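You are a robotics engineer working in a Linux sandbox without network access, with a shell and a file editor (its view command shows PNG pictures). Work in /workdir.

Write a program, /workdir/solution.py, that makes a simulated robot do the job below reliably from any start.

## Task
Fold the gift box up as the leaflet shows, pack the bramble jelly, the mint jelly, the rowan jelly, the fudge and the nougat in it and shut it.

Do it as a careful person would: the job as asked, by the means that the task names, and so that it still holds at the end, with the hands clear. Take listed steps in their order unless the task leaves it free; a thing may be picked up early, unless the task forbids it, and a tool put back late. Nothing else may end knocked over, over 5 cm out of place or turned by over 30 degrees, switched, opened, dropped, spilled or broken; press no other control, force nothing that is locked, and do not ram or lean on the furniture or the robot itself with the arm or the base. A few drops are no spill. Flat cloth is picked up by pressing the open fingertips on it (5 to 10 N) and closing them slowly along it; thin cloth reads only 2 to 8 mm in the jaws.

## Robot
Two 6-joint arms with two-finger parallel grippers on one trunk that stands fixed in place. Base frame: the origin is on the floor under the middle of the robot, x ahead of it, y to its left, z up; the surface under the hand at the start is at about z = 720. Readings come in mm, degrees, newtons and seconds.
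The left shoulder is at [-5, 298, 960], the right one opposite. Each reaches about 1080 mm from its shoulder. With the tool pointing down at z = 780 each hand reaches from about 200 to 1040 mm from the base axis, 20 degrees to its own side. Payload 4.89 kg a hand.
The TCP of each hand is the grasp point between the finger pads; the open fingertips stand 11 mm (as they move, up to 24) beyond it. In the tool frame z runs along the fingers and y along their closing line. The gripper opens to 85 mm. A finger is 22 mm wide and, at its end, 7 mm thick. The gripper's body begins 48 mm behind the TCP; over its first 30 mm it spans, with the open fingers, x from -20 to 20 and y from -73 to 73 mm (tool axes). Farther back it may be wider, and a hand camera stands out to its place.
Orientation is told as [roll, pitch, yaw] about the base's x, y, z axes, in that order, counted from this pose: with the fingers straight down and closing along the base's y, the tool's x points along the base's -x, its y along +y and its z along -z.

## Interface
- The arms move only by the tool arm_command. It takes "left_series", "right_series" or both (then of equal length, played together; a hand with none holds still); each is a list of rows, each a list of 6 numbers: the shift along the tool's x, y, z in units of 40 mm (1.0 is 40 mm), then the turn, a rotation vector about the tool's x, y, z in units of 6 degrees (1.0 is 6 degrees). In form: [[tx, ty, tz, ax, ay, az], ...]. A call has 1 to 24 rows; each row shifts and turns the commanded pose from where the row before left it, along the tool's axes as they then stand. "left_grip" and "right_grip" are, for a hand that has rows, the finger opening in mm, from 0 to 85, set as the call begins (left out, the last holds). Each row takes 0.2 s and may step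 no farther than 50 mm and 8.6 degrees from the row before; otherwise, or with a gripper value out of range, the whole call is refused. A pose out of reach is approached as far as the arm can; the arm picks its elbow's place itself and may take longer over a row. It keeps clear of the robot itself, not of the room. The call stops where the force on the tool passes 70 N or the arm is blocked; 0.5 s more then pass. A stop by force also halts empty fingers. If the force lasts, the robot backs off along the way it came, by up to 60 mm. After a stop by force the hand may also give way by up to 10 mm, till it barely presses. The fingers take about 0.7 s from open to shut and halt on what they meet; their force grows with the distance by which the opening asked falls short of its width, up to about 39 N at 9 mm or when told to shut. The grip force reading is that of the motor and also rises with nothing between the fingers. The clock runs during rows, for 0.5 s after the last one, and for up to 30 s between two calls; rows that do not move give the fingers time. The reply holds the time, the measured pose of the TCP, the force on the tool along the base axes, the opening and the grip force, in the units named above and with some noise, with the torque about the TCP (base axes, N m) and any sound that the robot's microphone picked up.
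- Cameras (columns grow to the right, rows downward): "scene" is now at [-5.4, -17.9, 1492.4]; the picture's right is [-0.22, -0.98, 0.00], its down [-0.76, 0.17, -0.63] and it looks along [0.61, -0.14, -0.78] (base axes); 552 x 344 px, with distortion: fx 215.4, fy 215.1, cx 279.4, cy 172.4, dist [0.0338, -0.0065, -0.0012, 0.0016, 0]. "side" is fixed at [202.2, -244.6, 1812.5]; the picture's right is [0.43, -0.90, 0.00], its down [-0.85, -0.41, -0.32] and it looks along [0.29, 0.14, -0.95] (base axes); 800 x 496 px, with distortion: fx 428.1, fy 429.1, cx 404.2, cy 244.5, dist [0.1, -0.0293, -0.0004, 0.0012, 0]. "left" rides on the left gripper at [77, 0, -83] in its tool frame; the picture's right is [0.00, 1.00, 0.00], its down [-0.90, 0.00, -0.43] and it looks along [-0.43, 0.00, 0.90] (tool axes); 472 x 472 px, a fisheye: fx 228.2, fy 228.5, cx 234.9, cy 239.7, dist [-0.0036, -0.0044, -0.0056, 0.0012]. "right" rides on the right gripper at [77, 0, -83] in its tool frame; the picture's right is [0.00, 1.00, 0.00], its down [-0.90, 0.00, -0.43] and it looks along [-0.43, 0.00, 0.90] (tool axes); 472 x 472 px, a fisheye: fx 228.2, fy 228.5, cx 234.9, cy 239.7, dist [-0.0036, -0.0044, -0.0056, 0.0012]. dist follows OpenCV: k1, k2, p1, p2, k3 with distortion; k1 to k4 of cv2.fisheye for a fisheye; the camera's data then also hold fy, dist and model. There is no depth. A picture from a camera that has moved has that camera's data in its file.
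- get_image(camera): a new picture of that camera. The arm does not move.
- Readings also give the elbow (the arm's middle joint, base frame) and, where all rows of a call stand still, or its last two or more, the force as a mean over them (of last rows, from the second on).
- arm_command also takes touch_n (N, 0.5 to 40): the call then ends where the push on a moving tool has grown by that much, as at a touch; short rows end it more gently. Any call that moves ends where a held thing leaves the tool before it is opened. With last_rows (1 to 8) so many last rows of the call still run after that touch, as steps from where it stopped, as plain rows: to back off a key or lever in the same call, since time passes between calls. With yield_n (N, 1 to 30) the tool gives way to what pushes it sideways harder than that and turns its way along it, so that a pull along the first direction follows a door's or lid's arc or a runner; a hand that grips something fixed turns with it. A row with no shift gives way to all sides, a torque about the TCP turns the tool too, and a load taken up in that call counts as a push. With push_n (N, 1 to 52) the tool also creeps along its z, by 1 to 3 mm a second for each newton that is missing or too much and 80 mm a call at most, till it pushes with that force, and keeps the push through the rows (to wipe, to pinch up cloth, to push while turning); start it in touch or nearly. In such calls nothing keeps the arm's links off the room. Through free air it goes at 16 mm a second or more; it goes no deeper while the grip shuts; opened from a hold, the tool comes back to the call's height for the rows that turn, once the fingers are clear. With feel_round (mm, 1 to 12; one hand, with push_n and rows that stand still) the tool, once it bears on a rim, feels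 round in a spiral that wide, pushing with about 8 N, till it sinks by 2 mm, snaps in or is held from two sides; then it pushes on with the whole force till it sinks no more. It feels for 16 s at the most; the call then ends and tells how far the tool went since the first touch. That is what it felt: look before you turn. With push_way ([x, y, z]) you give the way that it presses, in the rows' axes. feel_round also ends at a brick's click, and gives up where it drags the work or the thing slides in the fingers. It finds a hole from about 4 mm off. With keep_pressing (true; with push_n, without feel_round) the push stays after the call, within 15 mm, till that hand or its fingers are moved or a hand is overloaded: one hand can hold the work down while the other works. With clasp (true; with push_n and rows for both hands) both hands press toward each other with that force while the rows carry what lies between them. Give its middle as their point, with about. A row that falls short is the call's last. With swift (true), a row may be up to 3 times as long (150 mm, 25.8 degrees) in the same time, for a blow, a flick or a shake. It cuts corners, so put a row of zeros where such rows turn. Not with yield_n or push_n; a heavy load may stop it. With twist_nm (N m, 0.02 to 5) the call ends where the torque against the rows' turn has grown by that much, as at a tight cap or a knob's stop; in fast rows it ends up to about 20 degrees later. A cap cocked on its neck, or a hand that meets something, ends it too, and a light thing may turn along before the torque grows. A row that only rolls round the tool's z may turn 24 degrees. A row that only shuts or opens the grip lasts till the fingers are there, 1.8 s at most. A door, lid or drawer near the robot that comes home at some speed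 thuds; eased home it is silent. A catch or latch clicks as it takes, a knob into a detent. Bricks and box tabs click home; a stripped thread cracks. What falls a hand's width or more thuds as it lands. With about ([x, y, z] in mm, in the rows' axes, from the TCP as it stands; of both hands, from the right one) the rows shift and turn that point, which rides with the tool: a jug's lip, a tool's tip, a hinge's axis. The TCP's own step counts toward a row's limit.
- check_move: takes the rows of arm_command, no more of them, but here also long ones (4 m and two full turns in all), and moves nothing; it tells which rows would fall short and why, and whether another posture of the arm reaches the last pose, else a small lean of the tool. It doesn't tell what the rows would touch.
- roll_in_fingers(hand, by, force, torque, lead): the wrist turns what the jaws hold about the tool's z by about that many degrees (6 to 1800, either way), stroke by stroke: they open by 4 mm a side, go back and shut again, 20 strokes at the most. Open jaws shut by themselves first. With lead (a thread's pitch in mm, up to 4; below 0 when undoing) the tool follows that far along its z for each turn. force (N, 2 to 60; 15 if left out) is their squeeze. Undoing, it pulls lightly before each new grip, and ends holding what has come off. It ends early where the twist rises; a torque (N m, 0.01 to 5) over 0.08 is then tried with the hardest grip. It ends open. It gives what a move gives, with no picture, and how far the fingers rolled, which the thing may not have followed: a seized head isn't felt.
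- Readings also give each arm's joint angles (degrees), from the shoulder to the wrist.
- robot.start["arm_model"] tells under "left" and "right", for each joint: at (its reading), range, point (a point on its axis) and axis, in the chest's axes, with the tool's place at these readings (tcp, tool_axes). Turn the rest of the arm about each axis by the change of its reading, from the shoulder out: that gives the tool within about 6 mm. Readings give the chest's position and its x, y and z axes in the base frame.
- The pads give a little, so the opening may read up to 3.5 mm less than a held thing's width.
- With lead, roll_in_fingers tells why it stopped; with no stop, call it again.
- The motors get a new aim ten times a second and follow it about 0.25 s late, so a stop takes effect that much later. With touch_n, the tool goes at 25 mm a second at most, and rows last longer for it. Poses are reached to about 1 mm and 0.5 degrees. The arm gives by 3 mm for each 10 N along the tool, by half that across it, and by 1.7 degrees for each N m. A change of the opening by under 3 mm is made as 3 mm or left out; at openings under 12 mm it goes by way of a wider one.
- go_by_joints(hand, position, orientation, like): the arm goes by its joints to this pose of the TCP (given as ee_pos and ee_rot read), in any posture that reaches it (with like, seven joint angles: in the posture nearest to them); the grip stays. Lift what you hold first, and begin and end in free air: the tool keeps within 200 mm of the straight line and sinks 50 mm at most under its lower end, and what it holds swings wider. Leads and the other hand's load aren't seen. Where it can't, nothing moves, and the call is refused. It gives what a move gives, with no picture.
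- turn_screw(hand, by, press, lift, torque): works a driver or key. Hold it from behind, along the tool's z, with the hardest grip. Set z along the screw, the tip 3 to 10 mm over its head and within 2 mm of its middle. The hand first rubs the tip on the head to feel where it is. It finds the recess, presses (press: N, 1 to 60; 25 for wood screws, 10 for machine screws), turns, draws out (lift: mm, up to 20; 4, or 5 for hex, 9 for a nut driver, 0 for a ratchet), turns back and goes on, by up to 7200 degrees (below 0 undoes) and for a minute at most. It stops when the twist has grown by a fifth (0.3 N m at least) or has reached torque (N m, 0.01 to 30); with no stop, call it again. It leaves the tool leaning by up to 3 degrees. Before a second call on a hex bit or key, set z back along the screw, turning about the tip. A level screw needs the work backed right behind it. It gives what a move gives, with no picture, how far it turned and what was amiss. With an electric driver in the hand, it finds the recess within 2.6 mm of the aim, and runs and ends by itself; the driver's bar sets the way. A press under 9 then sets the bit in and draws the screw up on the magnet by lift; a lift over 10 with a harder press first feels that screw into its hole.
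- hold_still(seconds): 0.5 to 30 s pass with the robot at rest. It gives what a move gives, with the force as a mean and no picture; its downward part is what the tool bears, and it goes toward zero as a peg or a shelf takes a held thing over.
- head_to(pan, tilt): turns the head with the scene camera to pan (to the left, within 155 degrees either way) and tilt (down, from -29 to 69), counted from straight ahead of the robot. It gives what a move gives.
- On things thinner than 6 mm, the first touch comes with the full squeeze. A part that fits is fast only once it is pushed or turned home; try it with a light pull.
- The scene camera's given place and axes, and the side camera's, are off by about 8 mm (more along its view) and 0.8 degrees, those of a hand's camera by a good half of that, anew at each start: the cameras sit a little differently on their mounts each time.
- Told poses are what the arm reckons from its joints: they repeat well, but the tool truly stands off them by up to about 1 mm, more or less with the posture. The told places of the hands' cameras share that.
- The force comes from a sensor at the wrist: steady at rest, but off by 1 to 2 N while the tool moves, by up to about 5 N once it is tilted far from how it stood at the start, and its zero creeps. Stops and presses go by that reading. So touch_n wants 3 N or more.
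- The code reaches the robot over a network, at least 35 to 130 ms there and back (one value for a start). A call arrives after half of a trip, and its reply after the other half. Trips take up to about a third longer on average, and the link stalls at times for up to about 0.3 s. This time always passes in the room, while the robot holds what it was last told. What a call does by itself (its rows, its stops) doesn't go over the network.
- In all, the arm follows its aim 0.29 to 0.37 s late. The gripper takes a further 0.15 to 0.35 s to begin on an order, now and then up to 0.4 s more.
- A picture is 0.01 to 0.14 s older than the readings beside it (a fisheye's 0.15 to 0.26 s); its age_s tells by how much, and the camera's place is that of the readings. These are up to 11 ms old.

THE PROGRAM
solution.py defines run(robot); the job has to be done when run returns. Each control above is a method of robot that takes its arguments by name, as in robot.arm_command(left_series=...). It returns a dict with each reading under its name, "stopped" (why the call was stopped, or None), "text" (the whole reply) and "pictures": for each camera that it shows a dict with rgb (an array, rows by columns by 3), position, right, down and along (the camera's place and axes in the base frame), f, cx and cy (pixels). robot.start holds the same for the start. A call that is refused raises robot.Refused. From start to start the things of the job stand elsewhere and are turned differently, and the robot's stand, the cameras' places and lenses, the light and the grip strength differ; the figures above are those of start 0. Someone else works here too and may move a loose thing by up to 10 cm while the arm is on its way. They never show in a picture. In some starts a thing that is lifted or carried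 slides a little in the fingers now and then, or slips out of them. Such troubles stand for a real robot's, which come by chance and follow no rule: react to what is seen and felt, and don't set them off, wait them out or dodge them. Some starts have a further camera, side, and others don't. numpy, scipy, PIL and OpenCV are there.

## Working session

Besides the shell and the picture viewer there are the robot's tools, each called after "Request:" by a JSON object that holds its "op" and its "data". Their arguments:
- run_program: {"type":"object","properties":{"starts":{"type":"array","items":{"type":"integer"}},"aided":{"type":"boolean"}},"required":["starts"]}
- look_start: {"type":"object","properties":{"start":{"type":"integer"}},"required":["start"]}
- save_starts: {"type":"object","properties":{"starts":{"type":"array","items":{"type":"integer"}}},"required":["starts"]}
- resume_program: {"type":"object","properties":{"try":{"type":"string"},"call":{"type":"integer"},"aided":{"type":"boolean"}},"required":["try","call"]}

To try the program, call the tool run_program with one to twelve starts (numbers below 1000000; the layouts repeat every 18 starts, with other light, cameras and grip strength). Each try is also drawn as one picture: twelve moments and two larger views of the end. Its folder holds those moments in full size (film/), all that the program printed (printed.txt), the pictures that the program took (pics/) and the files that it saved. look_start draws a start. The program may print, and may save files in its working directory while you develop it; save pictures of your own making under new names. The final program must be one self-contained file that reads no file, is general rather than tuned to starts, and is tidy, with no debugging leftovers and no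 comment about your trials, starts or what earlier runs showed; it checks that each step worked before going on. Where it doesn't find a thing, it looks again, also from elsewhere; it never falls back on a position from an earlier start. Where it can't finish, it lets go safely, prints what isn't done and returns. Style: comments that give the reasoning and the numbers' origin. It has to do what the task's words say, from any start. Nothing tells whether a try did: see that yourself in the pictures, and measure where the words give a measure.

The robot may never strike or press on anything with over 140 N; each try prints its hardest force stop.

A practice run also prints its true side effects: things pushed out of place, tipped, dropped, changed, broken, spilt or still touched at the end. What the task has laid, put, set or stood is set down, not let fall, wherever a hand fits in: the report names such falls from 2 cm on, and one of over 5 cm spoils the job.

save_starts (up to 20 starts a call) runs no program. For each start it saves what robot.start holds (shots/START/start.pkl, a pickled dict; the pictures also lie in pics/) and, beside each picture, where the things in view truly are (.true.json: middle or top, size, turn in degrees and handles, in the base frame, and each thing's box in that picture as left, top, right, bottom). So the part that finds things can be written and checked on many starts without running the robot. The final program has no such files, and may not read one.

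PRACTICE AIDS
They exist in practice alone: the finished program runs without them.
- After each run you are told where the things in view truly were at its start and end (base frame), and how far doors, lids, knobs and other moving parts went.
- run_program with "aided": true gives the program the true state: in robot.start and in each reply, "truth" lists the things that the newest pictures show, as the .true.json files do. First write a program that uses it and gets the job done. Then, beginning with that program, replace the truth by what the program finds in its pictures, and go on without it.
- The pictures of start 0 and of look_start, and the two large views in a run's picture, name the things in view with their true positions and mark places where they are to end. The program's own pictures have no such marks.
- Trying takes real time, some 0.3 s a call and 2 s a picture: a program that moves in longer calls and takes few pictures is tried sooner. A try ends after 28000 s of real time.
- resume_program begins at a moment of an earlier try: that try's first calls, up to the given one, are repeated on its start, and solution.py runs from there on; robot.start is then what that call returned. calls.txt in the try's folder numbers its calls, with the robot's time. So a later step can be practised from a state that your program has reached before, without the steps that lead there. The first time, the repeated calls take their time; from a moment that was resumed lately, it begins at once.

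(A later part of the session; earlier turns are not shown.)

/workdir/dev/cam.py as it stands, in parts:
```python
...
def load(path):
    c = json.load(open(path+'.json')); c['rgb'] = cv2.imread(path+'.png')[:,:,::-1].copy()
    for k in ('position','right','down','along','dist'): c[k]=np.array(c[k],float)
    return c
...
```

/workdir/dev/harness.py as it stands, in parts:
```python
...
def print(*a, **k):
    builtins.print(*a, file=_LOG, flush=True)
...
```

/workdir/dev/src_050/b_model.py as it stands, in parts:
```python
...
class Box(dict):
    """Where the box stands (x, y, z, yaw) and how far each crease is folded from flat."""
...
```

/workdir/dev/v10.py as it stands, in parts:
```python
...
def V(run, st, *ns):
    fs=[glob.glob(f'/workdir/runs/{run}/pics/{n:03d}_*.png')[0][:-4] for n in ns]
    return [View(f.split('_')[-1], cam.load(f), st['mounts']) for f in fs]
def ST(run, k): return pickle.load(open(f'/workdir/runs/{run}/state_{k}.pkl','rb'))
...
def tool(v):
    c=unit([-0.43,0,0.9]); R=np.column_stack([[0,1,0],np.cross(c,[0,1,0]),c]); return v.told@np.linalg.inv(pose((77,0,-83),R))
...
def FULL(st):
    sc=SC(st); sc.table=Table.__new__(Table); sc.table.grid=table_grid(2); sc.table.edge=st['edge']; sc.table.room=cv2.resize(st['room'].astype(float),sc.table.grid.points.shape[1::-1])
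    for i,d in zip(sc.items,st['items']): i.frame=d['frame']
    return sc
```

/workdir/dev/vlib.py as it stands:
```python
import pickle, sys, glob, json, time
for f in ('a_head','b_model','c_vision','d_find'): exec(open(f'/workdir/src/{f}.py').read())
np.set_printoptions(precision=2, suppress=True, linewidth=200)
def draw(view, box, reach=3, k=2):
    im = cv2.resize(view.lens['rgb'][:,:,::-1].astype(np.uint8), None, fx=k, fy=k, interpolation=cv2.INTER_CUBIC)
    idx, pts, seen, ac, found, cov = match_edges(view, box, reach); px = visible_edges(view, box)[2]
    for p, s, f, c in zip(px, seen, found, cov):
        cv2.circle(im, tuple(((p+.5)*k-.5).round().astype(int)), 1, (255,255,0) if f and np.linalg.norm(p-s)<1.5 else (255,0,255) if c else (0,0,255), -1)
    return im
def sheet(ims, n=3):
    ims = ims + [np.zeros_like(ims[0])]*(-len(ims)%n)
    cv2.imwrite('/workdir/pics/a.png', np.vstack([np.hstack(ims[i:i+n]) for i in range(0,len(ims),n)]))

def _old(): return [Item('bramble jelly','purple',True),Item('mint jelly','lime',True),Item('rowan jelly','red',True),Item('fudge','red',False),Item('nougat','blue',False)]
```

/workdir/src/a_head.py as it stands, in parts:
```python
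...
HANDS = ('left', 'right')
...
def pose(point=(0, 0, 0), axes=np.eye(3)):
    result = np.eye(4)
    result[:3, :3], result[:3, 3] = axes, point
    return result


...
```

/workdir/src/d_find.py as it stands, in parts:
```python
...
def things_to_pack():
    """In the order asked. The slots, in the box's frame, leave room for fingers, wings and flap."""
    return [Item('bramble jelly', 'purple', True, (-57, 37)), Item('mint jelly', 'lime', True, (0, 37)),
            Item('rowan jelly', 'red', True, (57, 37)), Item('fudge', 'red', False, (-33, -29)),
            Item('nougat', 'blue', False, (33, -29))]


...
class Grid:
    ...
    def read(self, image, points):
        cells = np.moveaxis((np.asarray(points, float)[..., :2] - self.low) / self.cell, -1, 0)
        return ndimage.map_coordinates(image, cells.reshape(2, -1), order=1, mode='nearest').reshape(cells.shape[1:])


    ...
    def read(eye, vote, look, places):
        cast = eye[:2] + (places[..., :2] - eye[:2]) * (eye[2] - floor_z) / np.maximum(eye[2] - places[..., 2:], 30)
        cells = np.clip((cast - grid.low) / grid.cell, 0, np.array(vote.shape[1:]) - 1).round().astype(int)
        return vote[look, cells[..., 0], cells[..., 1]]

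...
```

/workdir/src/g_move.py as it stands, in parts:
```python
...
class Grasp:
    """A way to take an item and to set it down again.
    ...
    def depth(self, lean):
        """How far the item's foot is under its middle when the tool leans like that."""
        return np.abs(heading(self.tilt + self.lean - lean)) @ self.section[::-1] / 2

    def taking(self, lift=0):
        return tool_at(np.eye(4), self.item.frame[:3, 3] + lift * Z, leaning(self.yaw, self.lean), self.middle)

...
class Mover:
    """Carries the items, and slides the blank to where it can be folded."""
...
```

```bash
cd /workdir && cat src/f_look.py src/i_run.py; cat dev/m.py
```

```text
# ---------------------------------------------------------------- keeping track of the scene

PLACE_SPREAD = {'x': 15, 'y': 15, 'yaw': 4}
MOUNT_SPREAD = (5, 5, 5, 0.6, 0.6, 0.6)   # the stated error of a hand camera's mount


class Scene:
    """What the hand cameras have shown: the box, the items and the table."""

    def __init__(self, arms):
        self.arms = arms
        self.mounts = {hand: np.zeros(6) for hand in HANDS}
        self.items = things_to_pack()
        self.box = self.table = self.calibration = None

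    def level(self):
        """The table's height: as stated at first, then by sight, then by touch."""
        return self.box['z'] if self.box else 720

    def floor(self, place):
        """The height that a thing would stand on there."""
        if not self.box:
            return self.level()
        x, y, _ = carry(np.linalg.inv(self.box.frame()), (*place, 0))
        return self.level() + CARD * (abs(x) < SIDE_X and FRONT_Y < y < FLAP_Y)

    def look(self, *hands):
        self.arms.wait(0.5)   # pictures are up to 0.26 s old, and the arm lags by 0.37 s
        return [View(hand, self.arms.robot.get_image(camera=hand)['pictures'][hand], self.mounts)
                for hand in hands or HANDS]

    def look_from(self, x, y, apart, height, yaw=0, tilt=0):
        """Both hands look from mirrored poses to either side of (x, y)."""
        self.arms.move({hand: [pose((x, y + sign * apart, self.level() + height),
                                    turn(Y, tilt) @ turn(Z, sign * yaw) @ DOWN)]
                        for hand, sign in SIGN.items()}, dict.fromkeys(HANDS, 85))
        return self.look()

    def look_around(self):
        """Pairs of views from high over the table; the first two pairs together show all of it."""
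        self.arms.lift_both(self.level() + 150)
        for where in ((620, 0, 420, 300, 0, -20), (640, 0, 150, 300, 0, -15), (740, 0, 380, 330), (560, 0, 250, 330)):
            yield self.look_from(*where)

    def survey(self):
        """Find the blank, the items and the table, and calibrate both cameras on the blank's outline."""
        views = []
        for pair in self.look_around():
            views += pair
            if len(views) >= 4:
                self.box = search_box(views[-4:], Box(x=700, y=0, z=self.level(), yaw=0), range(-180, 180, 3))
                if len(self.spot(views, self.items)) == len(self.items) and self.box:
                    break
        if not self.box:
            raise Trouble('the blank is not in sight')
        # Turning and tilting the hands tells a shifted camera from a shifted blank.
        x, y = np.clip(carry(self.box.frame(), (0, 75, 0))[:2], (550, -60), (720, 60))
        near = []
        for dx, *where in ((-90, 150, 180, 0, -25), (0, 130, 160, -85, 0), (40, 130, 140, 0, 15),
                           (-20, 170, 160, 75, 0), (-30, 170, 210, 0, 0)):
            near += self.look_from(x + dx, y, *where)
        self.box = self.calibrate(near, self.box, 5)
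        self.spot(views + near[-2:], self.items)
        self.table = Table(views + near, self.box, self.found())

    def calibrate(self, views, box, z_spread):
        box, support = fit_box(views, box, {**PLACE_SPREAD, 'z': z_spread}, (12, 8, 4, 3, 2, 2), MOUNT_SPREAD)
        if share(support) < 0.5:
            raise Trouble('the blank does not keep to its outline')
        self.calibration = views, Box(box)
        return box

    def set_level(self, z):
        """A touch gives the table's height better than sight, and that improves the calibration."""
        views, box = self.calibration
        self.calibrate(views, box.but({'z': z}), 0.2)
        self.box['z'], self.calibration = z, None

    def found(self):
        return [item for item in self.items if item.frame is not None]

    def spot(self, views, items, slack=0):
        """Return those of the items that these views show upright, and note moves of over slack."""
        seen = []
        for item in items:
            match = find_item(item, views, self.level() + CARD / 2)
            if match and (not self.table or match[1][0] > self.table.edge):
                _, place, yaw = match
                if item.frame is None or np.linalg.norm(place - item.place) >= slack:
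                    item.stand(place, yaw, self.floor(place))
                seen.append(item)
        return seen

    def stands(self, item):
        return item.upright() and item.frame[2, 3] - item.size[2] / 2 < self.floor(item.place) + 8

    def seek(self, item):
        """Find an item roughly, anywhere on the table."""
        views = []
        for pair in self.look_around():
            views += pair
            if item in self.spot(pair, self.items, 8) or item.lost and len(views) >= 4 and self.fit_item(item, views, 0.1):
                return
        raise Trouble(f'the {item.name} is not in sight')

    def others(self, item):
        return [other for other in self.found() if other is not item]

    def fit_item(self, item, views, least):
        score, frame = find_fallen(item, views, self.table, self.box, self.others(item))
        if score > least:
            item.frame = frame
        return score > least

    def examine(self, hand, item):
        """Find out exactly how an item lies, from four sides as far as reach and furniture allow."""
        views, table = [], self.table
        for yaw, side in ((0, (-40, 0)), (-70, (-10, 30)), (0, (120, 0)), (70, (-10, -30))):
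            spot = item.place + side
            while spot[0] > table.edge and (stretch(hand, spot) > REACH - 20 or table.clearance(spot) < 110):
                spot -= (10, 0)
            self.arms.go(hand, pose((*spot, self.level() + 140), turn(Z, yaw) @ DOWN), grip=85)
            views += self.look(hand)
        self.spot(views, self.others(item), 4)
        if not self.fit_item(item, views, 0.2):
            raise Trouble(f'the {item.name} is no longer where it was')
        item.lost = False

    def follow(self, views, expected=None):
        """Bring the box up to date. Creases given an expected angle are searched for; the rest barely move."""
        expected = expected or {}
        start = self.box.but(expected)
        spreads = {**PLACE_SPREAD, **{name: 3 for name in CREASES if start[name]}, **dict.fromkeys(expected, 6)}
        for lost in (False, True):
            box = lost and search_box(views, start, start['yaw'] + np.arange(-45, 46, 3)) or start
            box, _ = fit_box(views, box, PLACE_SPREAD, (10, 5))
            for name in expected:
                box = scan_crease(views, box, name, range(0, 125, 4))
            box, support = fit_box(views, box, spreads, (4, 3, 2))
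            if share(support) > 0.4:
                self.box = box
                return support
        raise Trouble('the box does not look as it should')

    def follow_lid(self, views):
        """The same, when the lid may stand at any angle. Returns its angle from flat; 180 is shut."""
        fits = []
        for wall in range(0, 91, 10):
            # The silhouette tells little more than the sum of the two angles; the edges then tell them apart.
            box = match_silhouette(views, self.box, [{'back wall': wall, 'lid': lid} for lid in range(0, 93, 3)])
            fits.append(fit_box(views, box, {**PLACE_SPREAD, 'back wall': 5, 'lid': 5}, (8, 4, 2)))
        self.box, _ = max(fits, key=lambda fit: sum(2 * seen - due for seen, due in fit[1].values()))
        self.follow(views)
        return self.box['back wall'] + self.box['lid']


def share(support):
    seen, due = np.sum(list(support.values()), axis=0)
    return seen / max(due, 30)


# ---------------------------------------------------------------- the job

def steps(scene, mover, folder):
    """The job in the leaflet's order, as (what, how). Each step first looks how far it has got."""
    return [('find the blank', scene.survey),
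            ('lay the blank within reach', mover.make_room),
            ('fold up the sides', folder.sides),
            ('fold in the front ears', partial(folder.ears, -1)),
            ('fold in the back ears', partial(folder.ears, 1)),
            ('roll over the front wall', folder.front_wall),
            ('fold up the back wall', folder.back_wall),
            ("fold up the lid's wings and flap", folder.wings_and_flap),
            *[(f'pack the {item.name}', partial(mover.pack, item)) for item in scene.items],
            ('check the contents', folder.check_contents),
            ('shut the lid', folder.shut_lid)]


def run(robot):
    arms = Arms(robot)
    scene = Scene(arms)
    mover = Mover(arms, scene)
    job = steps(scene, mover, Folder(arms, scene, mover))
    for index, (what, how) in enumerate(job):
        for _ in range(6):
            try:
                how()
                break
            except (Trouble, robot.Refused) as trouble:
                print(f'Trying to {what}: {trouble}.')
                with suppress(Trouble, robot.Refused):
                    mover.let_go()
        else:
            print('Not done: ' + '; '.join(what for what, _ in job[index:]) + '.')
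            return
    print('The box is folded, packed and shut.')
import sys, cv2, numpy as np, glob
# usage: m.py run n[:x0,y0,x1,y1] ... -> pics/a.png
d = sorted(glob.glob("/workdir/runs/%s" % (sys.argv[1] + "*" * ("_" not in sys.argv[1]))))[-1] if sys.argv[1] != '-' else sorted(glob.glob('/workdir/runs/*'))[-1]
H = 472; ims = []
for a in sys.argv[2:]:
    n, *c = a.split(':')
    fs = sorted(glob.glob(d+'/pics/*.png'))
    f = fs[int(n)] if n[0] == '-' else [x for x in fs if x.split('/')[-1].startswith(n)][0]
    im = cv2.imread(f)
    if c: x0,y0,x1,y1 = map(int, c[0].split(',')); im = im[y0:y1, x0:x1]
    im = cv2.resize(im, (int(im.shape[1]*H/im.shape[0]), H), interpolation=cv2.INTER_CUBIC)
    cv2.putText(im, f.split('/')[-1][:-4], (4,16), 0, .5, (0,255,255), 1); ims.append(im)
rows = [[]]
for im in ims:
    if sum(i.shape[1] for i in rows[-1]) + im.shape[1] > 1500: rows.append([])
    rows[-1].append(im)
rows = [np.hstack(r) for r in rows if r]; W = max(r.shape[1] for r in rows)
cv2.imwrite('/workdir/pics/a.png', np.vstack([np.pad(r, ((0,0),(0,W-r.shape[1]),(0,0))) for r in rows]))
```

```bash
cd /workdir && python3 dev/m.py 053 452 453 && cat runs/053_start6/pics/453_right.json; echo; tail -20 runs/053_start6/printed.txt
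```

```text
{"position": [517.5, -419.7, 1070.9], "right": [0.0037, 1.0, -0.005], "down": [0.6979, 0.001, 0.7162], "along": [0.7162, -0.0061, -0.6979], "f": 228.2, "cx": 234.9, "cy": 239.7, "fy": 228.5, "dist": [-0.0036, -0.0044, -0.0056, 0.0012], "model": "fisheye", "age_s": 0.234}
```

View /workdir/pics/a.png

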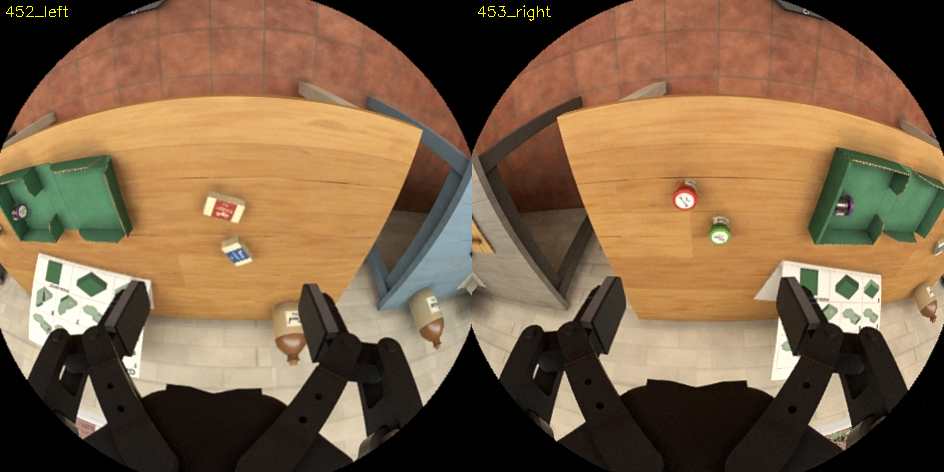

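```bash
cd /workdir && cat dev/v10.py; python3 - <<'E'
import glob, json
fs = sorted(glob.glob('runs/053_start6/pics/*right.json'))
for f in fs:
    d = json.load(open(f))
    if d['position'][2] < 900 and d['along'][2] < -0.5 and abs(d['position'][1]+530) < 25: print(f, d['position'], d['along'])
E
```

```text
import sys,glob,pickle,time; sys.path.insert(0,'/workdir/dev'); import cam
exec(''.join(open(f).read() for f in sorted(glob.glob('/workdir/src/*.py'))))
exec(open('/workdir/dev/vlib.py').read().split('\n',2)[2])
def V(run, st, *ns):
    fs=[glob.glob(f'/workdir/runs/{run}/pics/{n:03d}_*.png')[0][:-4] for n in ns]
    return [View(f.split('_')[-1], cam.load(f), st['mounts']) for f in fs]
def ST(run, k): return pickle.load(open(f'/workdir/runs/{run}/state_{k}.pkl','rb'))
def SC(st):
    sc=Scene(None); sc.box=Box(st['box']); sc.mounts=st['mounts']; return sc
def show(b): return ' '.join(f'{k[:1]+k.split()[-1][:3] if " " in k else k}={v:.1f}' for k,v in b.items() if abs(v)>.5)
def tool(v):
    c=unit([-0.43,0,0.9]); R=np.column_stack([[0,1,0],np.cross(c,[0,1,0]),c]); return v.told@np.linalg.inv(pose((77,0,-83),R))
def PIC(run, st, *calls):
    """views by call number (as in the logs)"""
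    import os
    got=[int(l.split()[0]) for l in open(f'/workdir/runs/{run}/calls.txt') if 'get_image' in l]
    fs=[f for f in sorted(glob.glob(f'/workdir/runs/{run}/pics/*.png'), key=lambda f:int(os.path.basename(f).split('_')[0])) if not os.path.basename(f).startswith('000')]
    got=got[-len(fs):]; fs=fs[-len(got):]
    return [View(f[:-4].split('_')[-1],cam.load(f[:-4]),st['mounts']) for c,f in zip(got,fs) if c in calls]
def FULL(st):
    sc=SC(st); sc.table=Table.__new__(Table); sc.table.grid=table_grid(2); sc.table.edge=st['edge']; sc.table.room=cv2.resize(st['room'].astype(float),sc.table.grid.points.shape[1::-1])
    for i,d in zip(sc.items,st['items']): i.frame=d['frame']
    return sc
runs/053_start6/pics/508_right.json [732.6, -537.7, 865.5] [-0.4928, 0.0033, -0.8702]
runs/053_start6/pics/542_right.json [730.7, -535.1, 866.5] [-0.4884, -0.0166, -0.8725]
runs/053_start6/pics/698_right.json [716.9, -522.8, 867.3] [-0.4915, -0.001, -0.8709]
runs/053_start6/pics/727_right.json [717.1, -522.7, 867.1] [-0.4893, -0.0139, -0.872]
runs/053_start6/pics/756_right.json [718.0, -523.0, 867.1] [-0.4914, -0.0015, -0.8709]
runs/053_start6/pics/784_right.json [718.4, -523.9, 867.1] [-0.4921, -0.0024, -0.8705]
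runs/053_start6/pics/813_right.json [716.8, -523.0, 867.1] [-0.4913, -0.0082, -0.8709]
```

```bash
cd /workdir && python3 dev/m.py 053 508 698 && python3 - <<'E'
exec(open('/workdir/dev/v10.py').read())
st=ST('053_start6',9)
for v in V('053_start6',st,508,542,698,727):
    T=tool(v); print(T[:3,3].round(1), T[:3,2].round(2))
it=things_to_pack()[1]
it.frame=pose((686.1,-523.2,739.5), np.column_stack([[0,0,-1],[0,1,0],[1,0,0]]))
g=Grasp(it,1,0,-55,35); print(g.taking()[:3,3], g.middle, g.depth(-55), g.tilt, g.end_tilt, st['box']['z'])
E
```

```text
[ 708.7 -537.4  754.8] [-0.82  0.   -0.57]
[ 707.3 -536.5  755.7] [-0.82 -0.02 -0.58]
[ 693.1 -523.2  756.6] [-0.82  0.   -0.57]
[ 693.6 -523.5  756.4] [-0.82 -0.02 -0.58]
[ 694.96 -523.2   745.61] [ 0.08  0.   10.76] 21.5 90 0.0 719.4208444937758
```

View /workdir/pics/a.png

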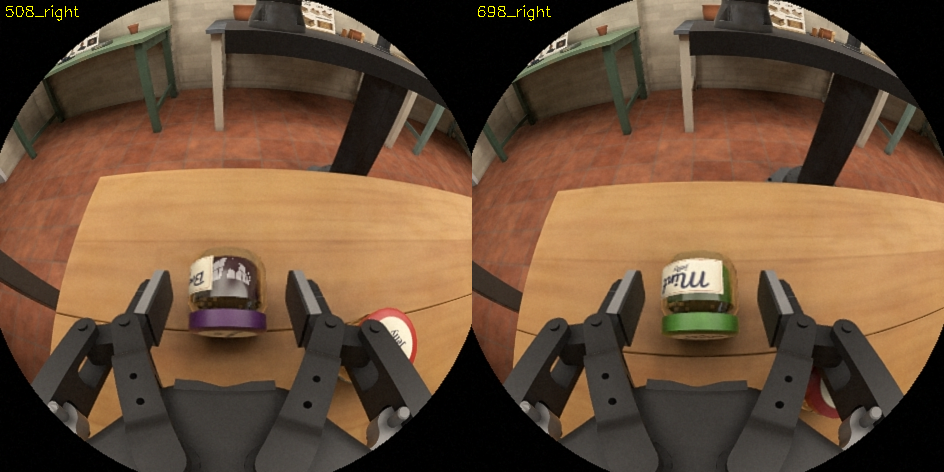

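```bash
cd /workdir && python3 - <<'E'
exec(open('/workdir/dev/v10.py').read())
st=ST('053_start6',9)
sc=FULL(st); m=Mover(None,sc); m.site=Box(st['site'])
for i in sc.items: print(i.name,i.place,i.radius)
print(sc.table.edge, st['site']['x'], st['site']['y'])
it=sc.items[1]
spots=sc.table.grid.points[::4,::4].reshape(-1,2)
for aheads in ((0,100,200),(0,50,100,150,200)):
  for hand in HANDS:
    lack=sum(m.lack(hand,spots+(a,0),it) for a in aheads)
    k=np.argsort(lack)[:3]; print(aheads,hand,spots[k].tolist(),lack[k].round(0), (lack==0).sum())
E
sed -n 1,400p src/d_find.py | grep -n "class Table" -A75
```

```text
bramble jelly [682. -63.] 21.5
mint jelly [ 821. -394.] 21.5
rowan jelly [ 738. -453.] 21.5
fudge [775. 399.] 41
nougat [897. 423.] 41
572.0 738.0 -100
(0, 100, 200) left [[660.0, 536.0], [676.0, 672.0], [652.0, 752.0]] [0. 0. 0.] 193
(0, 100, 200) right [[692.0, -536.0], [692.0, -544.0], [660.0, -544.0]] [0. 0. 0.] 10
(0, 50, 100, 150, 200) left [[660.0, 672.0], [660.0, 680.0], [660.0, 688.0]] [0. 0. 0.] 193
(0, 50, 100, 150, 200) right [[708.0, -544.0], [668.0, -544.0], [660.0, -544.0]] [0. 0. 0.] 4
260:class Table:
261-    """The table's near edge, and how far each spot lies from the things that stand on it for good."""
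262-
263-    def __init__(self, views, box, items):
264-        self.grid = grid = table_grid(2)
265-        free = np.zeros(grid.points.shape[:2], bool)
266-        for view in views:
267-            free |= ndimage.binary_opening(grid.masks(view, box['z'])['wood'], iterations=4)
268-        columns = free[:, free.sum(axis=0) * grid.cell > 200]
269-        if not columns.size:
270-            raise Trouble('the table is not in sight')
271-        depth = ndimage.uniform_filter1d(columns.astype(float), 17, axis=0)
272-        self.edge = grid.low[0] + grid.cell * np.median(np.argmax(depth > 0.5, axis=0))
273-        free |= BLANK.distance(box, grid.points) < 12
274-        for item in items:
275-            # What an item hides from the cameras is table too.
276-            free |= np.linalg.norm(grid.points - item.place, axis=-1) < item.radius + 12
277-        free |= grid.points[..., 0] < self.edge + 12
278-        taken = ndimage.binary_opening(~free, iterations=12, border_value=1)
279-        self.room = ndimage.distance_transform_edt(~taken) * grid.cell
280-
281-    def clearance(self, points):
282-        return self.grid.read(self.room, points)
283-
284-    def is_open(self, points):
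285-        return (self.clearance(points) > 0) & (points[..., 0] > self.edge)
286-
287-
288-class Ground:
289-    """An area in the box's frame, made of polygons."""
290-
291-    def __init__(self, polygons):
292-        self.grid = grid = Grid((-300, -350), (300, 500), 2)
293-        inside = np.any([in_polygon(grid.points.reshape(-1, 2), np.array(polygon)) for polygon in polygons], axis=0)
294-        self.distances = ndimage.distance_transform_edt(~inside.reshape(grid.points.shape[:2])) * grid.cell
295-
296-    def distance(self, box, points):
297-        """How far points lie outside it, up to 100 or so."""
298-        return self.grid.read(self.distances, (points[..., :2] - (box['x'], box['y'])) @ turn(Z, box['yaw'])[:2, :2])
299-
300-
301-BLANK = Ground([panel.outline for panel in PANELS.values()])
302-# Where the fingers come down beside the sides, the wings, and the blank's two ends.
303-FINGER_ROOM = Ground([[(-x, y0), (x, y0), (x, y1), (-x, y1)]
304-                      for x, y0, y1 in ((185, -75, 45), (172, 180, 300), (60, -232, 385))])
```

```bash
cd /workdir && python3 - <<'E'
import sys; sys.path.insert(0,'dev'); from ed import sub
print(open('dev/ed.py').read())
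E
```

```text
def sub(p, a, b, n=1):
    p='/workdir/'+p; s=open(p).read(); assert s.count(a)>=1, (p,a); open(p,'w').write(s.replace(a,b) if n==0 else s.replace(a,b,n))
def cut(p, a, b, new):
    p='/workdir/'+p; s=open(p).read(); i=s.index(a); j=s.index(b,i) if b else len(s); open(p,'w').write(s[:i]+new+s[j:])
```

```bash
cd /workdir && cat src/h_fold.py
```

```text
# ---------------------------------------------------------------- folding

def outer_face(angle, distance):
    """A point on a folding panel's outer face, as (outward from its crease, up from the table)."""
    cos, sin = heading(angle)
    return np.array([distance * cos + CARD / 2 * sin, CARD / 2 + distance * sin - CARD / 2 * cos])


def on_inner_wall(front, total, distance):
    """A point on the inner wall while it rolls over; the narrow wall top takes 0.6 of the bend between them."""
    top = front + min(0.6 * (total - front), 90)
    return WALL_HEIGHT * heading(front) + TOP_WIDTH * heading(top) + outer_face(total, distance)


class Tips:
    """Poses for two fingertips side by side along a crease, whose frame has x outward and z up."""

    def __init__(self, frame, opening, camera_outward=True):
        self.frame, self.opening, self.side = frame, opening, 1 if camera_outward else -1

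    def __call__(self, first, second=None, lean=0, up=0, face=1):
        """Put the fingers' inward face (face -1: outward, 0: middle), up from their ends, at these (x, z)."""
        first, second = np.array(first, float), np.array(first if second is None else second, float)
        dx, dz = second - first
        apart = self.opening + 4.8   # between the middles of the two tips
        closing = -self.side * unit((dx, math.sqrt(max(apart ** 2 - dx ** 2 - dz ** 2, 1)), dz))
        cos, sin = heading(lean)
        pointing = np.array([-sin, 0, -cos])
        axes = tool_axes(pointing - closing * (pointing @ closing), closing)
        x, z = (first + second) / 2
        return tool_at(self.frame, (x, 0, z), axes, (-FINGER * self.side * face, 0, tip_length(self.opening) - up))

    def shut(self):
        return Tips(self.frame, 0, self.side > 0)


class Folder:
    """Folds the creases. One hand pins the blank to the table while the other works.

    A crease yields at about 240 N mm and springs back to 0.65 * (angle - 12) after being held
    for 8 s, so each panel is folded well past square.
    """

    DWELL = 8

    def __init__(self, arms, scene, mover):
        self.arms, self.scene, self.mover = arms, scene, mover
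        self.begun = set()   # the creases that have been tried

    @property
    def front_hand(self):
        return self.scene.box.hands()[0]

    @property
    def lid_hand(self):
        return self.scene.box.hands()[1]

    def frame(self, x=0, y=0, facing=0):
        return self.scene.box.working_frame() @ pose((x, y, 0), turn(Z, facing))

    def named(self, sx, part):
        return ('left ' if sx * self.scene.box.mirror() < 0 else 'right ') + part

    def overview(self, height=170):
        """Both hands let go, and look at the box from where they see no panel edge-on."""
        self.arms.lift_both(self.scene.level() + height)
        self.arms.move({self.front_hand: [tool_at(self.frame(), (45, -135, height), DOWN)],
                        self.lid_hand: [tool_at(self.frame(), (45, 200, height), DOWN)]}, dict.fromkeys(HANDS, 85))
        views = self.scene.look()
        self.arms.settle()
        return views

    def prepare(self, creases=()):
        """See where everything is now, and how those of these creases stand that were tried before."""
        scene, views = self.scene, self.overview()
        scene.follow(views, {name: scene.box[name] for name in creases if name in self.begun})
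        scene.spot(views, scene.items)
        if self.mover.make_room():
            scene.follow(self.overview())

    def verify(self, least):
        """Check that each of these creases stays folded by at least its angle."""
        self.scene.follow(self.overview(), {name: self.scene.box[name] for name in least})
        for name, angle in least.items():
            if self.scene.box[name] < angle:
                raise Trouble(f'the {name} does not stay folded')

    def hold(self, hand, touching, force):
        """Hold the box down, and see that it has not been moved while the hand was on its way."""
        before = self.scene.box
        self.arms.press(hand, touching, force)
        self.scene.follow(self.scene.look())
        if np.any(np.array(self.scene.box.distance(before)) > (12, 6)):
            raise Trouble('the box has moved')

    def pin(self, hand, y, lean, force=25):
        """Hold the blank on its middle line, leaning toward this hand's own end to leave the other one room."""
        axes = turn(X, lean if hand == self.front_hand else -lean) @ DOWN
        self.hold(hand, tool_at(self.frame(), (0, y, CARD + 1.5), axes), force)

    def get_under(self, hand, tips, edge, push=7, overhang=0):
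        """Get two fingertips under a cut edge that lies flat on the table, that far from its crease.

        The first finger pushes into the edge and lifts it by friction; the second slides in below
        before the first lets go and joins it.
        """
        arms = self.arms
        outward = tips.frame[:3, 0]
        out = edge + 6 + overhang
        arms.go(hand, tips((out, 90), (out + 5, 90)), grip=tips.opening)
        arms.lower(hand, tips((out, 6), (out + 5, 7)))
        rest = arms.force(hand)
        for _ in range(4):
            arms.go(hand, tips((edge + 5, -2), (edge + 10, 0)), step=3)
            excess = (arms.force(hand) - rest)[2] - 3.5
            if abs(excess) < 2:
                break
            tips.frame = shifted(tips.frame, GIVE * excess * Z)
        for _ in range(3):
            arms.go(hand, *[tips((edge - push, -2), (edge - push + 9, 0))] * 2, step=2)
            if (arms.force(hand) - rest) @ outward > 8:
                break
            tips.frame = shifted(tips.frame, -3 * outward)
        x = edge - push
        arms.go(hand, tips((x - 0.5, 10), (x + 9, 1)), tips((x - 0.5, 10), (x - 1.5, 1.5)), step=2)
        arms.go(hand, tips((x + 9, 10), (x - 1.5, 2)), tips((x + 9, 2), (x - 1.5, 2)), tips((x, 2)), step=3)

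    @staticmethod
    def behind(tips, edge, angle):
        """The fingers behind a rising panel, overlapping its edge by about 9 mm."""
        if angle >= 90:
            return tips(outer_face(angle, edge - 9))
        inset, drop = np.interp(angle, (0, 50, 85), (6, 5, 0)), np.interp(angle, (60, 90), (6, 9))
        return tips(outer_face(angle, edge - inset) - (0, drop))

    def fold_panel(self, hand, name, tips, edge, furthest):
        """Crease a short panel so that it stays up."""
        arms, scene = self.arms, self.scene
        start = scene.box[name]
        self.begun.add(name)
        if start < 35:
            self.get_under(hand, tips, edge)
            arms.go(hand, *[self.behind(tips, edge, angle) for angle in np.r_[15:50:3, 50:101:5]])
        else:
            arms.go(hand, tips((edge + 6, 90)), grip=tips.opening)
            arms.lower(hand, tips((edge + 6, 15)))
            arms.go(hand, *[self.behind(tips, edge, angle) for angle in np.linspace(start - 10, 100, 10)])
        # Past square the load is along the fingers, which an open finger can't bear.
        arms.go(hand, *[tips(outer_face(angle, edge - 7)) for angle in np.linspace(100, furthest, 12)], grip=0)
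        arms.wait(self.DWELL)
        arms.go(hand, *[tips(outer_face(angle, edge - 7)) for angle in np.linspace(furthest, 62, 12)])
        arms.go(hand, shifted(arms.aim[hand], 90 * Z), grip=tips.opening)
        scene.follow(scene.look(), {name: 82})

    def sides(self):
        least = {'left side': 68, 'right side': 68}
        self.prepare(least)
        self.pin(self.lid_hand, 45, 35)
        for sx in (-1, 1):
            name = self.named(sx, 'side')
            if self.scene.box[name] < least[name]:
                # 139 asked gives 135, beyond which the straight ears would meet the base.
                tips = Tips(self.frame(sx * SIDE_X, -15, 90 - 90 * sx), 50, sx < 0)
                self.fold_panel(self.front_hand, name, tips, SIDE_HEIGHT, 139)
        self.verify(least)

    def fold_ear(self, hand, name, sx, sy):
        """Sweep an ear in about its upright crease with shut fingers."""
        arms, scene, frame = self.arms, self.scene, self.frame()
        self.begun.add(name)
        # A back ear that overhangs the back wall's crease would block it, so these go further.
        height, furthest = 20, 138 if sy < 0 else 150
        crease = np.array([sx * (SIDE_X + 5), sy * EAR_Y])   # the side leans out by 5 mm at the finger's height
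        # The fingers' narrow edge faces the ear at the end of the sweep; the camera stays on the robot's side.
        axes = turn(Z, -45 * sx * sy) @ DOWN

        def at(angle, z=height, gap=0):
            cos, sin = heading(angle)
            stand_off = CARD / 2 + gap + np.abs(heading(angle - 135)) @ (FINGER, 14)
            place = crease + 40 * np.array([-sx * sin, sy * cos]) + stand_off * np.array([sx * cos, sy * sin])
            return tool_at(frame, (*place, z), axes)

        arms.go(hand, shifted(arms.aim[hand], max(frame[2, 3] + 115 - arms.aim[hand][2, 3], 0) * Z),
                at(0, 90, 18), grip=0)
        arms.lower(hand, at(0, gap=18))
        arms.go(hand, *[at(angle) for angle in np.linspace(0, furthest, 16)], step=8)
        arms.wait(self.DWELL)
        arms.go(hand, *[at(angle) for angle in np.linspace(furthest, 65, 8)], at(65, 100))
        scene.follow(scene.look(), {name: 82})

    def ears(self, sy):
        worker, holder = (self.front_hand, self.lid_hand)[::-sy]
        names = {sx: self.named(sx, 'front ear' if sy < 0 else 'back ear') for sx in (-1, 1)}
        least = dict.fromkeys(names.values(), 68)
        self.prepare(least)
        self.pin(holder, -40 * sy, 35, 15)
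        for sx, name in names.items():
            if self.scene.box[name] < least[name]:
                self.fold_ear(worker, name, sx, sy)
        self.verify(least)

    def ramp_up(self, hand, tips, edge, lean):
        """Raise a long panel to 40 degrees on leaning fingers; upright ones would buckle its creases."""
        self.arms.go(hand, tips((edge - 6, 10), up=8), tips((edge - 6, 14), lean=lean / 2, up=10),
                     tips((edge - 5, 25), lean=lean, up=12), tips((edge - 6, 31), lean=lean, up=20), step=3, spin=4)
        first = math.degrees(math.asin(36 / edge))
        self.arms.go(hand, *[tips(outer_face(angle, edge - 3), lean=lean, up=20) for angle in np.arange(first, 41, 3)])

    def roll_front_wall(self):
        """Raise the front wall and crease its two upper folds with shut fingers."""
        arms, scene, hand = self.arms, self.scene, self.front_hand
        edge = WALL_HEIGHT + TOP_WIDTH + INNER_HEIGHT
        tips = Tips(self.frame(0, FRONT_Y, -90), 46)   # both fingers fit between the tabs
        self.get_under(hand, tips, edge)
        self.ramp_up(hand, tips, edge, 30)
        arms.go(hand, *[tips(outer_face(angle, edge - np.interp(angle, (42, 60), (3, 12))),
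                             lean=np.interp(angle, (60, 95), (30, 0)), up=np.interp(angle, (42, 60), (20, 0)))
                        for angle in np.r_[42:97:3]])
        # The wall has pushed the ears square, and its upper creases bend a little under the fingers.
        scene.box.update({'left front ear': 89, 'right front ear': 89, 'wall top': 7, 'inner wall': 6})
        scene.follow(scene.look(), {'front wall': 88})
        if scene.box['front wall'] < 65:
            raise Trouble('the front wall did not come up')
        finger = Tips(self.frame(0, FRONT_Y, -90), 0)

        def on_edge(front, total):
            if total <= 180:
                return finger(on_inner_wall(front, total, 50) - (0, 2), face=0)
            return finger(on_inner_wall(front, total, 39) - (0, 2.5), face=-1)

        arms.go(hand, *[finger(on_inner_wall(93, total, 45)) for total in (110, 115, 120, 125)], on_edge(94, 140),
                grip=0, step=6)
        # Pushing on the inner wall's end holds the front wall back. Past square it would jam the ears.
        arms.go(hand, *[on_edge(front, total) for front, total in zip(np.linspace(94, 76, 5), np.linspace(140, 148, 5))],
                *[on_edge(np.interp(total, (180, 215), (75, 82)), total) for total in range(155, 216, 5)])
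        arms.wait(self.DWELL)
        arms.go(hand, *[on_edge(82, total) for total in (205, 195, 185)],
                *[finger(point, face=0) for point in ((-20, 56), (-2, 57), (5, 62), (15, 75), (25, 100))], step=5)
        arms.go(hand, finger((25, 140), face=0))

    def pinch_front_wall(self):
        """Squeeze the inner wall down against the front wall, so that its tabs stand over their slots."""
        arms, hand, frame = self.arms, self.front_hand, self.frame(-22, FRONT_Y, -90)

        def jaws(outer, inner):
            span = np.array([inner[0] - outer[0], 0, inner[1] - outer[1]])
            opening = np.linalg.norm(span)
            axes = tool_axes((-span[2], 0, span[0]), span)
            x, z = (np.asarray(outer) + inner) / 2
            return tool_at(frame, (x, 0, z), axes, (0, 0, tip_length(opening))), opening

        def leaning(outer):
            return jaws(outer, outer + 73 * heading(120))[0]

        # The outer finger stands the wall up again. The jaws then shut in short steps, since they
        # and the arm don't start together, and the inner finger has to land on the inner wall's face.
        arms.go(hand, leaning((85, 75)), grip=73)
        arms.go(hand, leaning((40, 32)), leaning((5, 32)), step=10)
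        stages = [((5, 32), (5, 32) + opening * heading(angle)) for opening, angle in ((66, 123), (59, 128), (53, 135))]
        for total in range(180, 261, 10):
            inner = on_inner_wall(np.interp(total, (205, 230), (83, 89)), total, np.interp(total, (180, 200), (36, 40)))
            height = min(32, inner[1] - np.interp(total, (200, 240), (10, 0)))
            stages.append(((np.interp(total, (205, 230), (5, 1.5)), height), inner))
        for outer, inner in stages:
            goal, opening = jaws(outer, inner)
            arms.go(hand, goal, goal, grip=opening)
        # The tabs now scrape over the base, which takes the full squeeze for about 10 s.
        arms.go(hand, jaws((1.5, 17), (-7.5, 17))[0], grip=0)

    def seat_front_wall(self):
        """The other hand presses the pinched wall's top down till the tabs are home; they click at 15 N."""
        arms, hand = self.arms, self.lid_hand
        finger = Tips(self.frame(72, FRONT_Y, 90), 0)
        arms.rise(hand, 125)
        for sway in (-2, 2) * 8:
            if arms.opening(self.front_hand) < 10.5:   # three layers of card read 9.2
                break
            arms.go(self.front_hand, *[shifted(arms.aim[self.front_hand], sway * Z)] * 8)
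        arms.press(hand, finger((TOP_WIDTH, WALL_HEIGHT + 6), lean=30, face=0), 32)
        arms.grip(self.front_hand, 40)
        arms.rise(hand, 30)
        arms.go(hand, finger((130, 150), lean=30, face=0))
        arms.rise(self.front_hand, 100)

    def front_wall(self):
        arms, scene = self.arms, self.scene
        self.prepare(('front wall', 'wall top', 'inner wall'))
        if not arms.clicks:
            self.pin(self.lid_hand, 45, 25)
            self.begun.add('front wall')
            if 'inner wall' not in self.begun:
                self.roll_front_wall()
                self.begun.update(('wall top', 'inner wall'))
            self.pinch_front_wall()
            self.seat_front_wall()
        if not arms.clicks:
            raise Trouble('the tabs of the front wall did not click')
        scene.box.update({name: 90 for name in CREASES if 'front' in name or 'side' in name},
                         **{'wall top': 92, 'inner wall': 87})

    def swing_lid_up(self, edge):
        """Raise the back wall, and the lid with it, up to the ears. Returns the fingers' poses."""
        tips = Tips(self.frame(0, BACK_Y, 90), 50, False)
        self.get_under(self.lid_hand, tips, edge, 6, 15 * (self.scene.box['flap'] > 35))
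        self.ramp_up(self.lid_hand, tips, edge, 40)
        self.arms.go(self.lid_hand, *[tips(outer_face(angle, edge - np.interp(angle, (45, 60), (3, 25))), lean=40,
                                           up=np.interp(angle, (45, 60), (20, 0))) for angle in range(42, 100, 4)])
        return tips

    def find_lid(self, step):
        """Look at the box and return the lid's angle from flat. After a failed try it may stand anyhow."""
        if step in self.begun:
            return self.scene.follow_lid(self.overview(290))
        self.scene.follow(self.overview())
        self.begun.add(step)
        return 0

    def back_wall(self):
        """Crease the back wall. Only the shut lid can hold it up, so it is laid back for the next steps."""
        arms, scene, hand = self.arms, self.scene, self.lid_hand
        if 'back wall' not in self.begun:
            self.prepare()
        self.find_lid('back wall')
        self.hold(self.front_hand, Tips(self.frame(0, -35, -90), 0)((0, CARD), lean=20, face=-1), 25)
        if scene.box['back wall'] < 18:
            edge = FLAP_Y + FLAP_HEIGHT - BACK_Y
            tips = self.swing_lid_up(edge)
            arms.go(hand, *[tips(outer_face(angle, edge - 25), lean=40) for angle in range(95, 39, -5)],
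                    tips((edge + 10, 150), lean=40))
            scene.follow_lid(scene.look())
            if scene.box['back wall'] < 18:   # it springs back to about 30
                raise Trouble('the back wall did not come up')
        self.lay_lid_back()

    def lay_lid_back(self):
        """Push the lid down on the table again, while the other hand holds the tray."""
        arms, hand = self.arms, self.lid_hand
        finger = Tips(self.frame(0, BACK_Y, 90), 0, False)
        arms.go(hand, finger((280, 270)), finger((70, 270), face=0), grip=0)
        arms.go(hand, *[finger(135 * heading(angle) + (0, CARD), face=0) for angle in range(60, -1, -5)])
        arms.wait(self.DWELL)
        self.scene.box.update({'back wall': 3, 'lid': -1})   # about where they come to rest

    def wings_and_flap(self):
        """They are creased while the lid lies flat, since it then has the table to back it.

        Wings under 85 would land on the sides. The flap is left at about 80, since its spring
        against the front wall is what holds the lid shut.
        """
        least = {'left wing': 85, 'right wing': 85, 'flap': 68}
        self.prepare(least)
        self.pin(self.front_hand, 175, 25)
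        for sx in (-1, 1):
            name = self.named(sx, 'wing')
            if self.scene.box[name] < least[name]:
                tips = Tips(self.frame(sx * WING_X, 240, 90 - 90 * sx), 44, sx < 0)
                self.fold_panel(self.lid_hand, name, tips, WING_HEIGHT - 1, 157)
        if self.scene.box['flap'] < least['flap']:
            self.fold_panel(self.lid_hand, 'flap', Tips(self.frame(0, FLAP_Y, 90), 50), FLAP_HEIGHT, 136)
        self.verify(least)

    def check_contents(self):
        """Everything has to be seen in the tray before the lid hides it."""
        scene, mover = self.scene, self.mover
        for _ in range(4):
            views = self.overview()
            scene.follow(views)
            seen = scene.spot(views, scene.items)
            for item in scene.items:
                item.lost |= item not in seen
            for item in scene.items:
                if item.lost:
                    mover.locate(item)
            missing = [item for item in scene.items if not mover.is_packed(item)]
            if not missing:
                return
            for item in missing:
                mover.pack(item)
        raise Trouble('things do not stay in their places')

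    def on_lid(self, total, wall=90):
        """Shut fingers on the lid's outer face, when lid and back wall together have turned by total."""
        finger = Tips(self.frame(0, BACK_Y, 90), 0, False)
        return finger(WALL_HEIGHT * heading(wall) + outer_face(total, 138), lean=np.interp(total, (100, 170), (40, 15)))

    def on_flap(self, total, inward=13):
        """Shut fingers on the flap's outer face, that far inside the front wall's crease."""
        crease = CARD / 2 + WALL_HEIGHT + (FLAP_Y - LID_Y) * heading(total)[1]
        # Lower than 66 the leaning fingers would meet the front wall.
        return Tips(self.frame(0, FRONT_Y, -90), 0)((-inward, max(crease - 28, 66)), lean=35)

    def stand_lid_up(self, total):
        """Bring the lid upright, with the other hand holding the front wall down."""
        arms, scene, hand = self.arms, self.scene, self.lid_hand
        front = Tips(self.frame(0, FRONT_Y, -90), 0)
        self.hold(self.front_hand, front((0, WALL_HEIGHT + CARD), lean=20, face=0), 25)
        if total < 40:
            self.swing_lid_up(FLAP_Y - BACK_Y + CARD / 2)
        else:
            wall = scene.box['back wall']
            behind = self.on_lid(total - 15, wall - 5)
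            arms.go(hand, shifted(behind, 120 * Z), grip=0)
            arms.lower(hand, behind)
            arms.go(hand, *[self.on_lid(*angles) for angles in np.linspace((total - 15, wall - 5), (102, 90), 8)])
        if scene.follow_lid(scene.look()) < 85:
            raise Trouble('the lid did not come up')

    def tuck_flap(self):
        """Swing the lid over, with the other hand steering the flap in behind the front wall."""
        arms, hand, helper = self.arms, self.lid_hand, self.front_hand
        if not arms.go(hand, *[self.on_lid(total) for total in range(105, 136, 5)], grip=0):
            raise Trouble('the lid met something')
        arms.rise(helper, 8)
        arms.go(helper, self.on_flap(158, -35))
        arms.go(hand, *[self.on_lid(total) for total in (142, 148, 153, 158)])
        arms.go(helper, self.on_flap(158), step=5)
        totals = range(159, 170)
        if not arms.move({hand: [self.on_lid(total) for total in totals],
                          helper: [self.on_flap(total) for total in totals]}, touch_n=12):
            raise Trouble('the lid met something')
        arms.go(helper, self.on_flap(169, -40))

    def shut_lid(self):
        arms, scene, hand = self.arms, self.scene, self.lid_hand
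        total = self.find_lid('lid')
        if total < 160:
            self.stand_lid_up(total)
            self.tuck_flap()
        else:
            arms.go(hand, shifted(self.on_lid(160), 40 * Z), grip=0)
        arms.go(hand, *[self.on_lid(total) for total in np.arange(170, 184.1, 0.5)], touch_n=15)
        arms.wait(self.DWELL)
        arms.go(hand, shifted(arms.aim[hand], 25 * Z), step=2)
        scene.box.update({'left wing': 90, 'right wing': 90, 'flap': 90})
        views = self.overview()
        # Seen from above, a lid that is slightly ajar hides in the tray's outline; a low view shows it.
        arms.go(self.front_hand, tool_at(self.frame(), (-110, -90, 130), turn(Y, -30) @ DOWN))
        total = scene.follow_lid(views + scene.look(self.front_hand))
        arms.lift_both(scene.level() + 200)
        if total < 176:
            raise Trouble('the lid does not stay shut')
```

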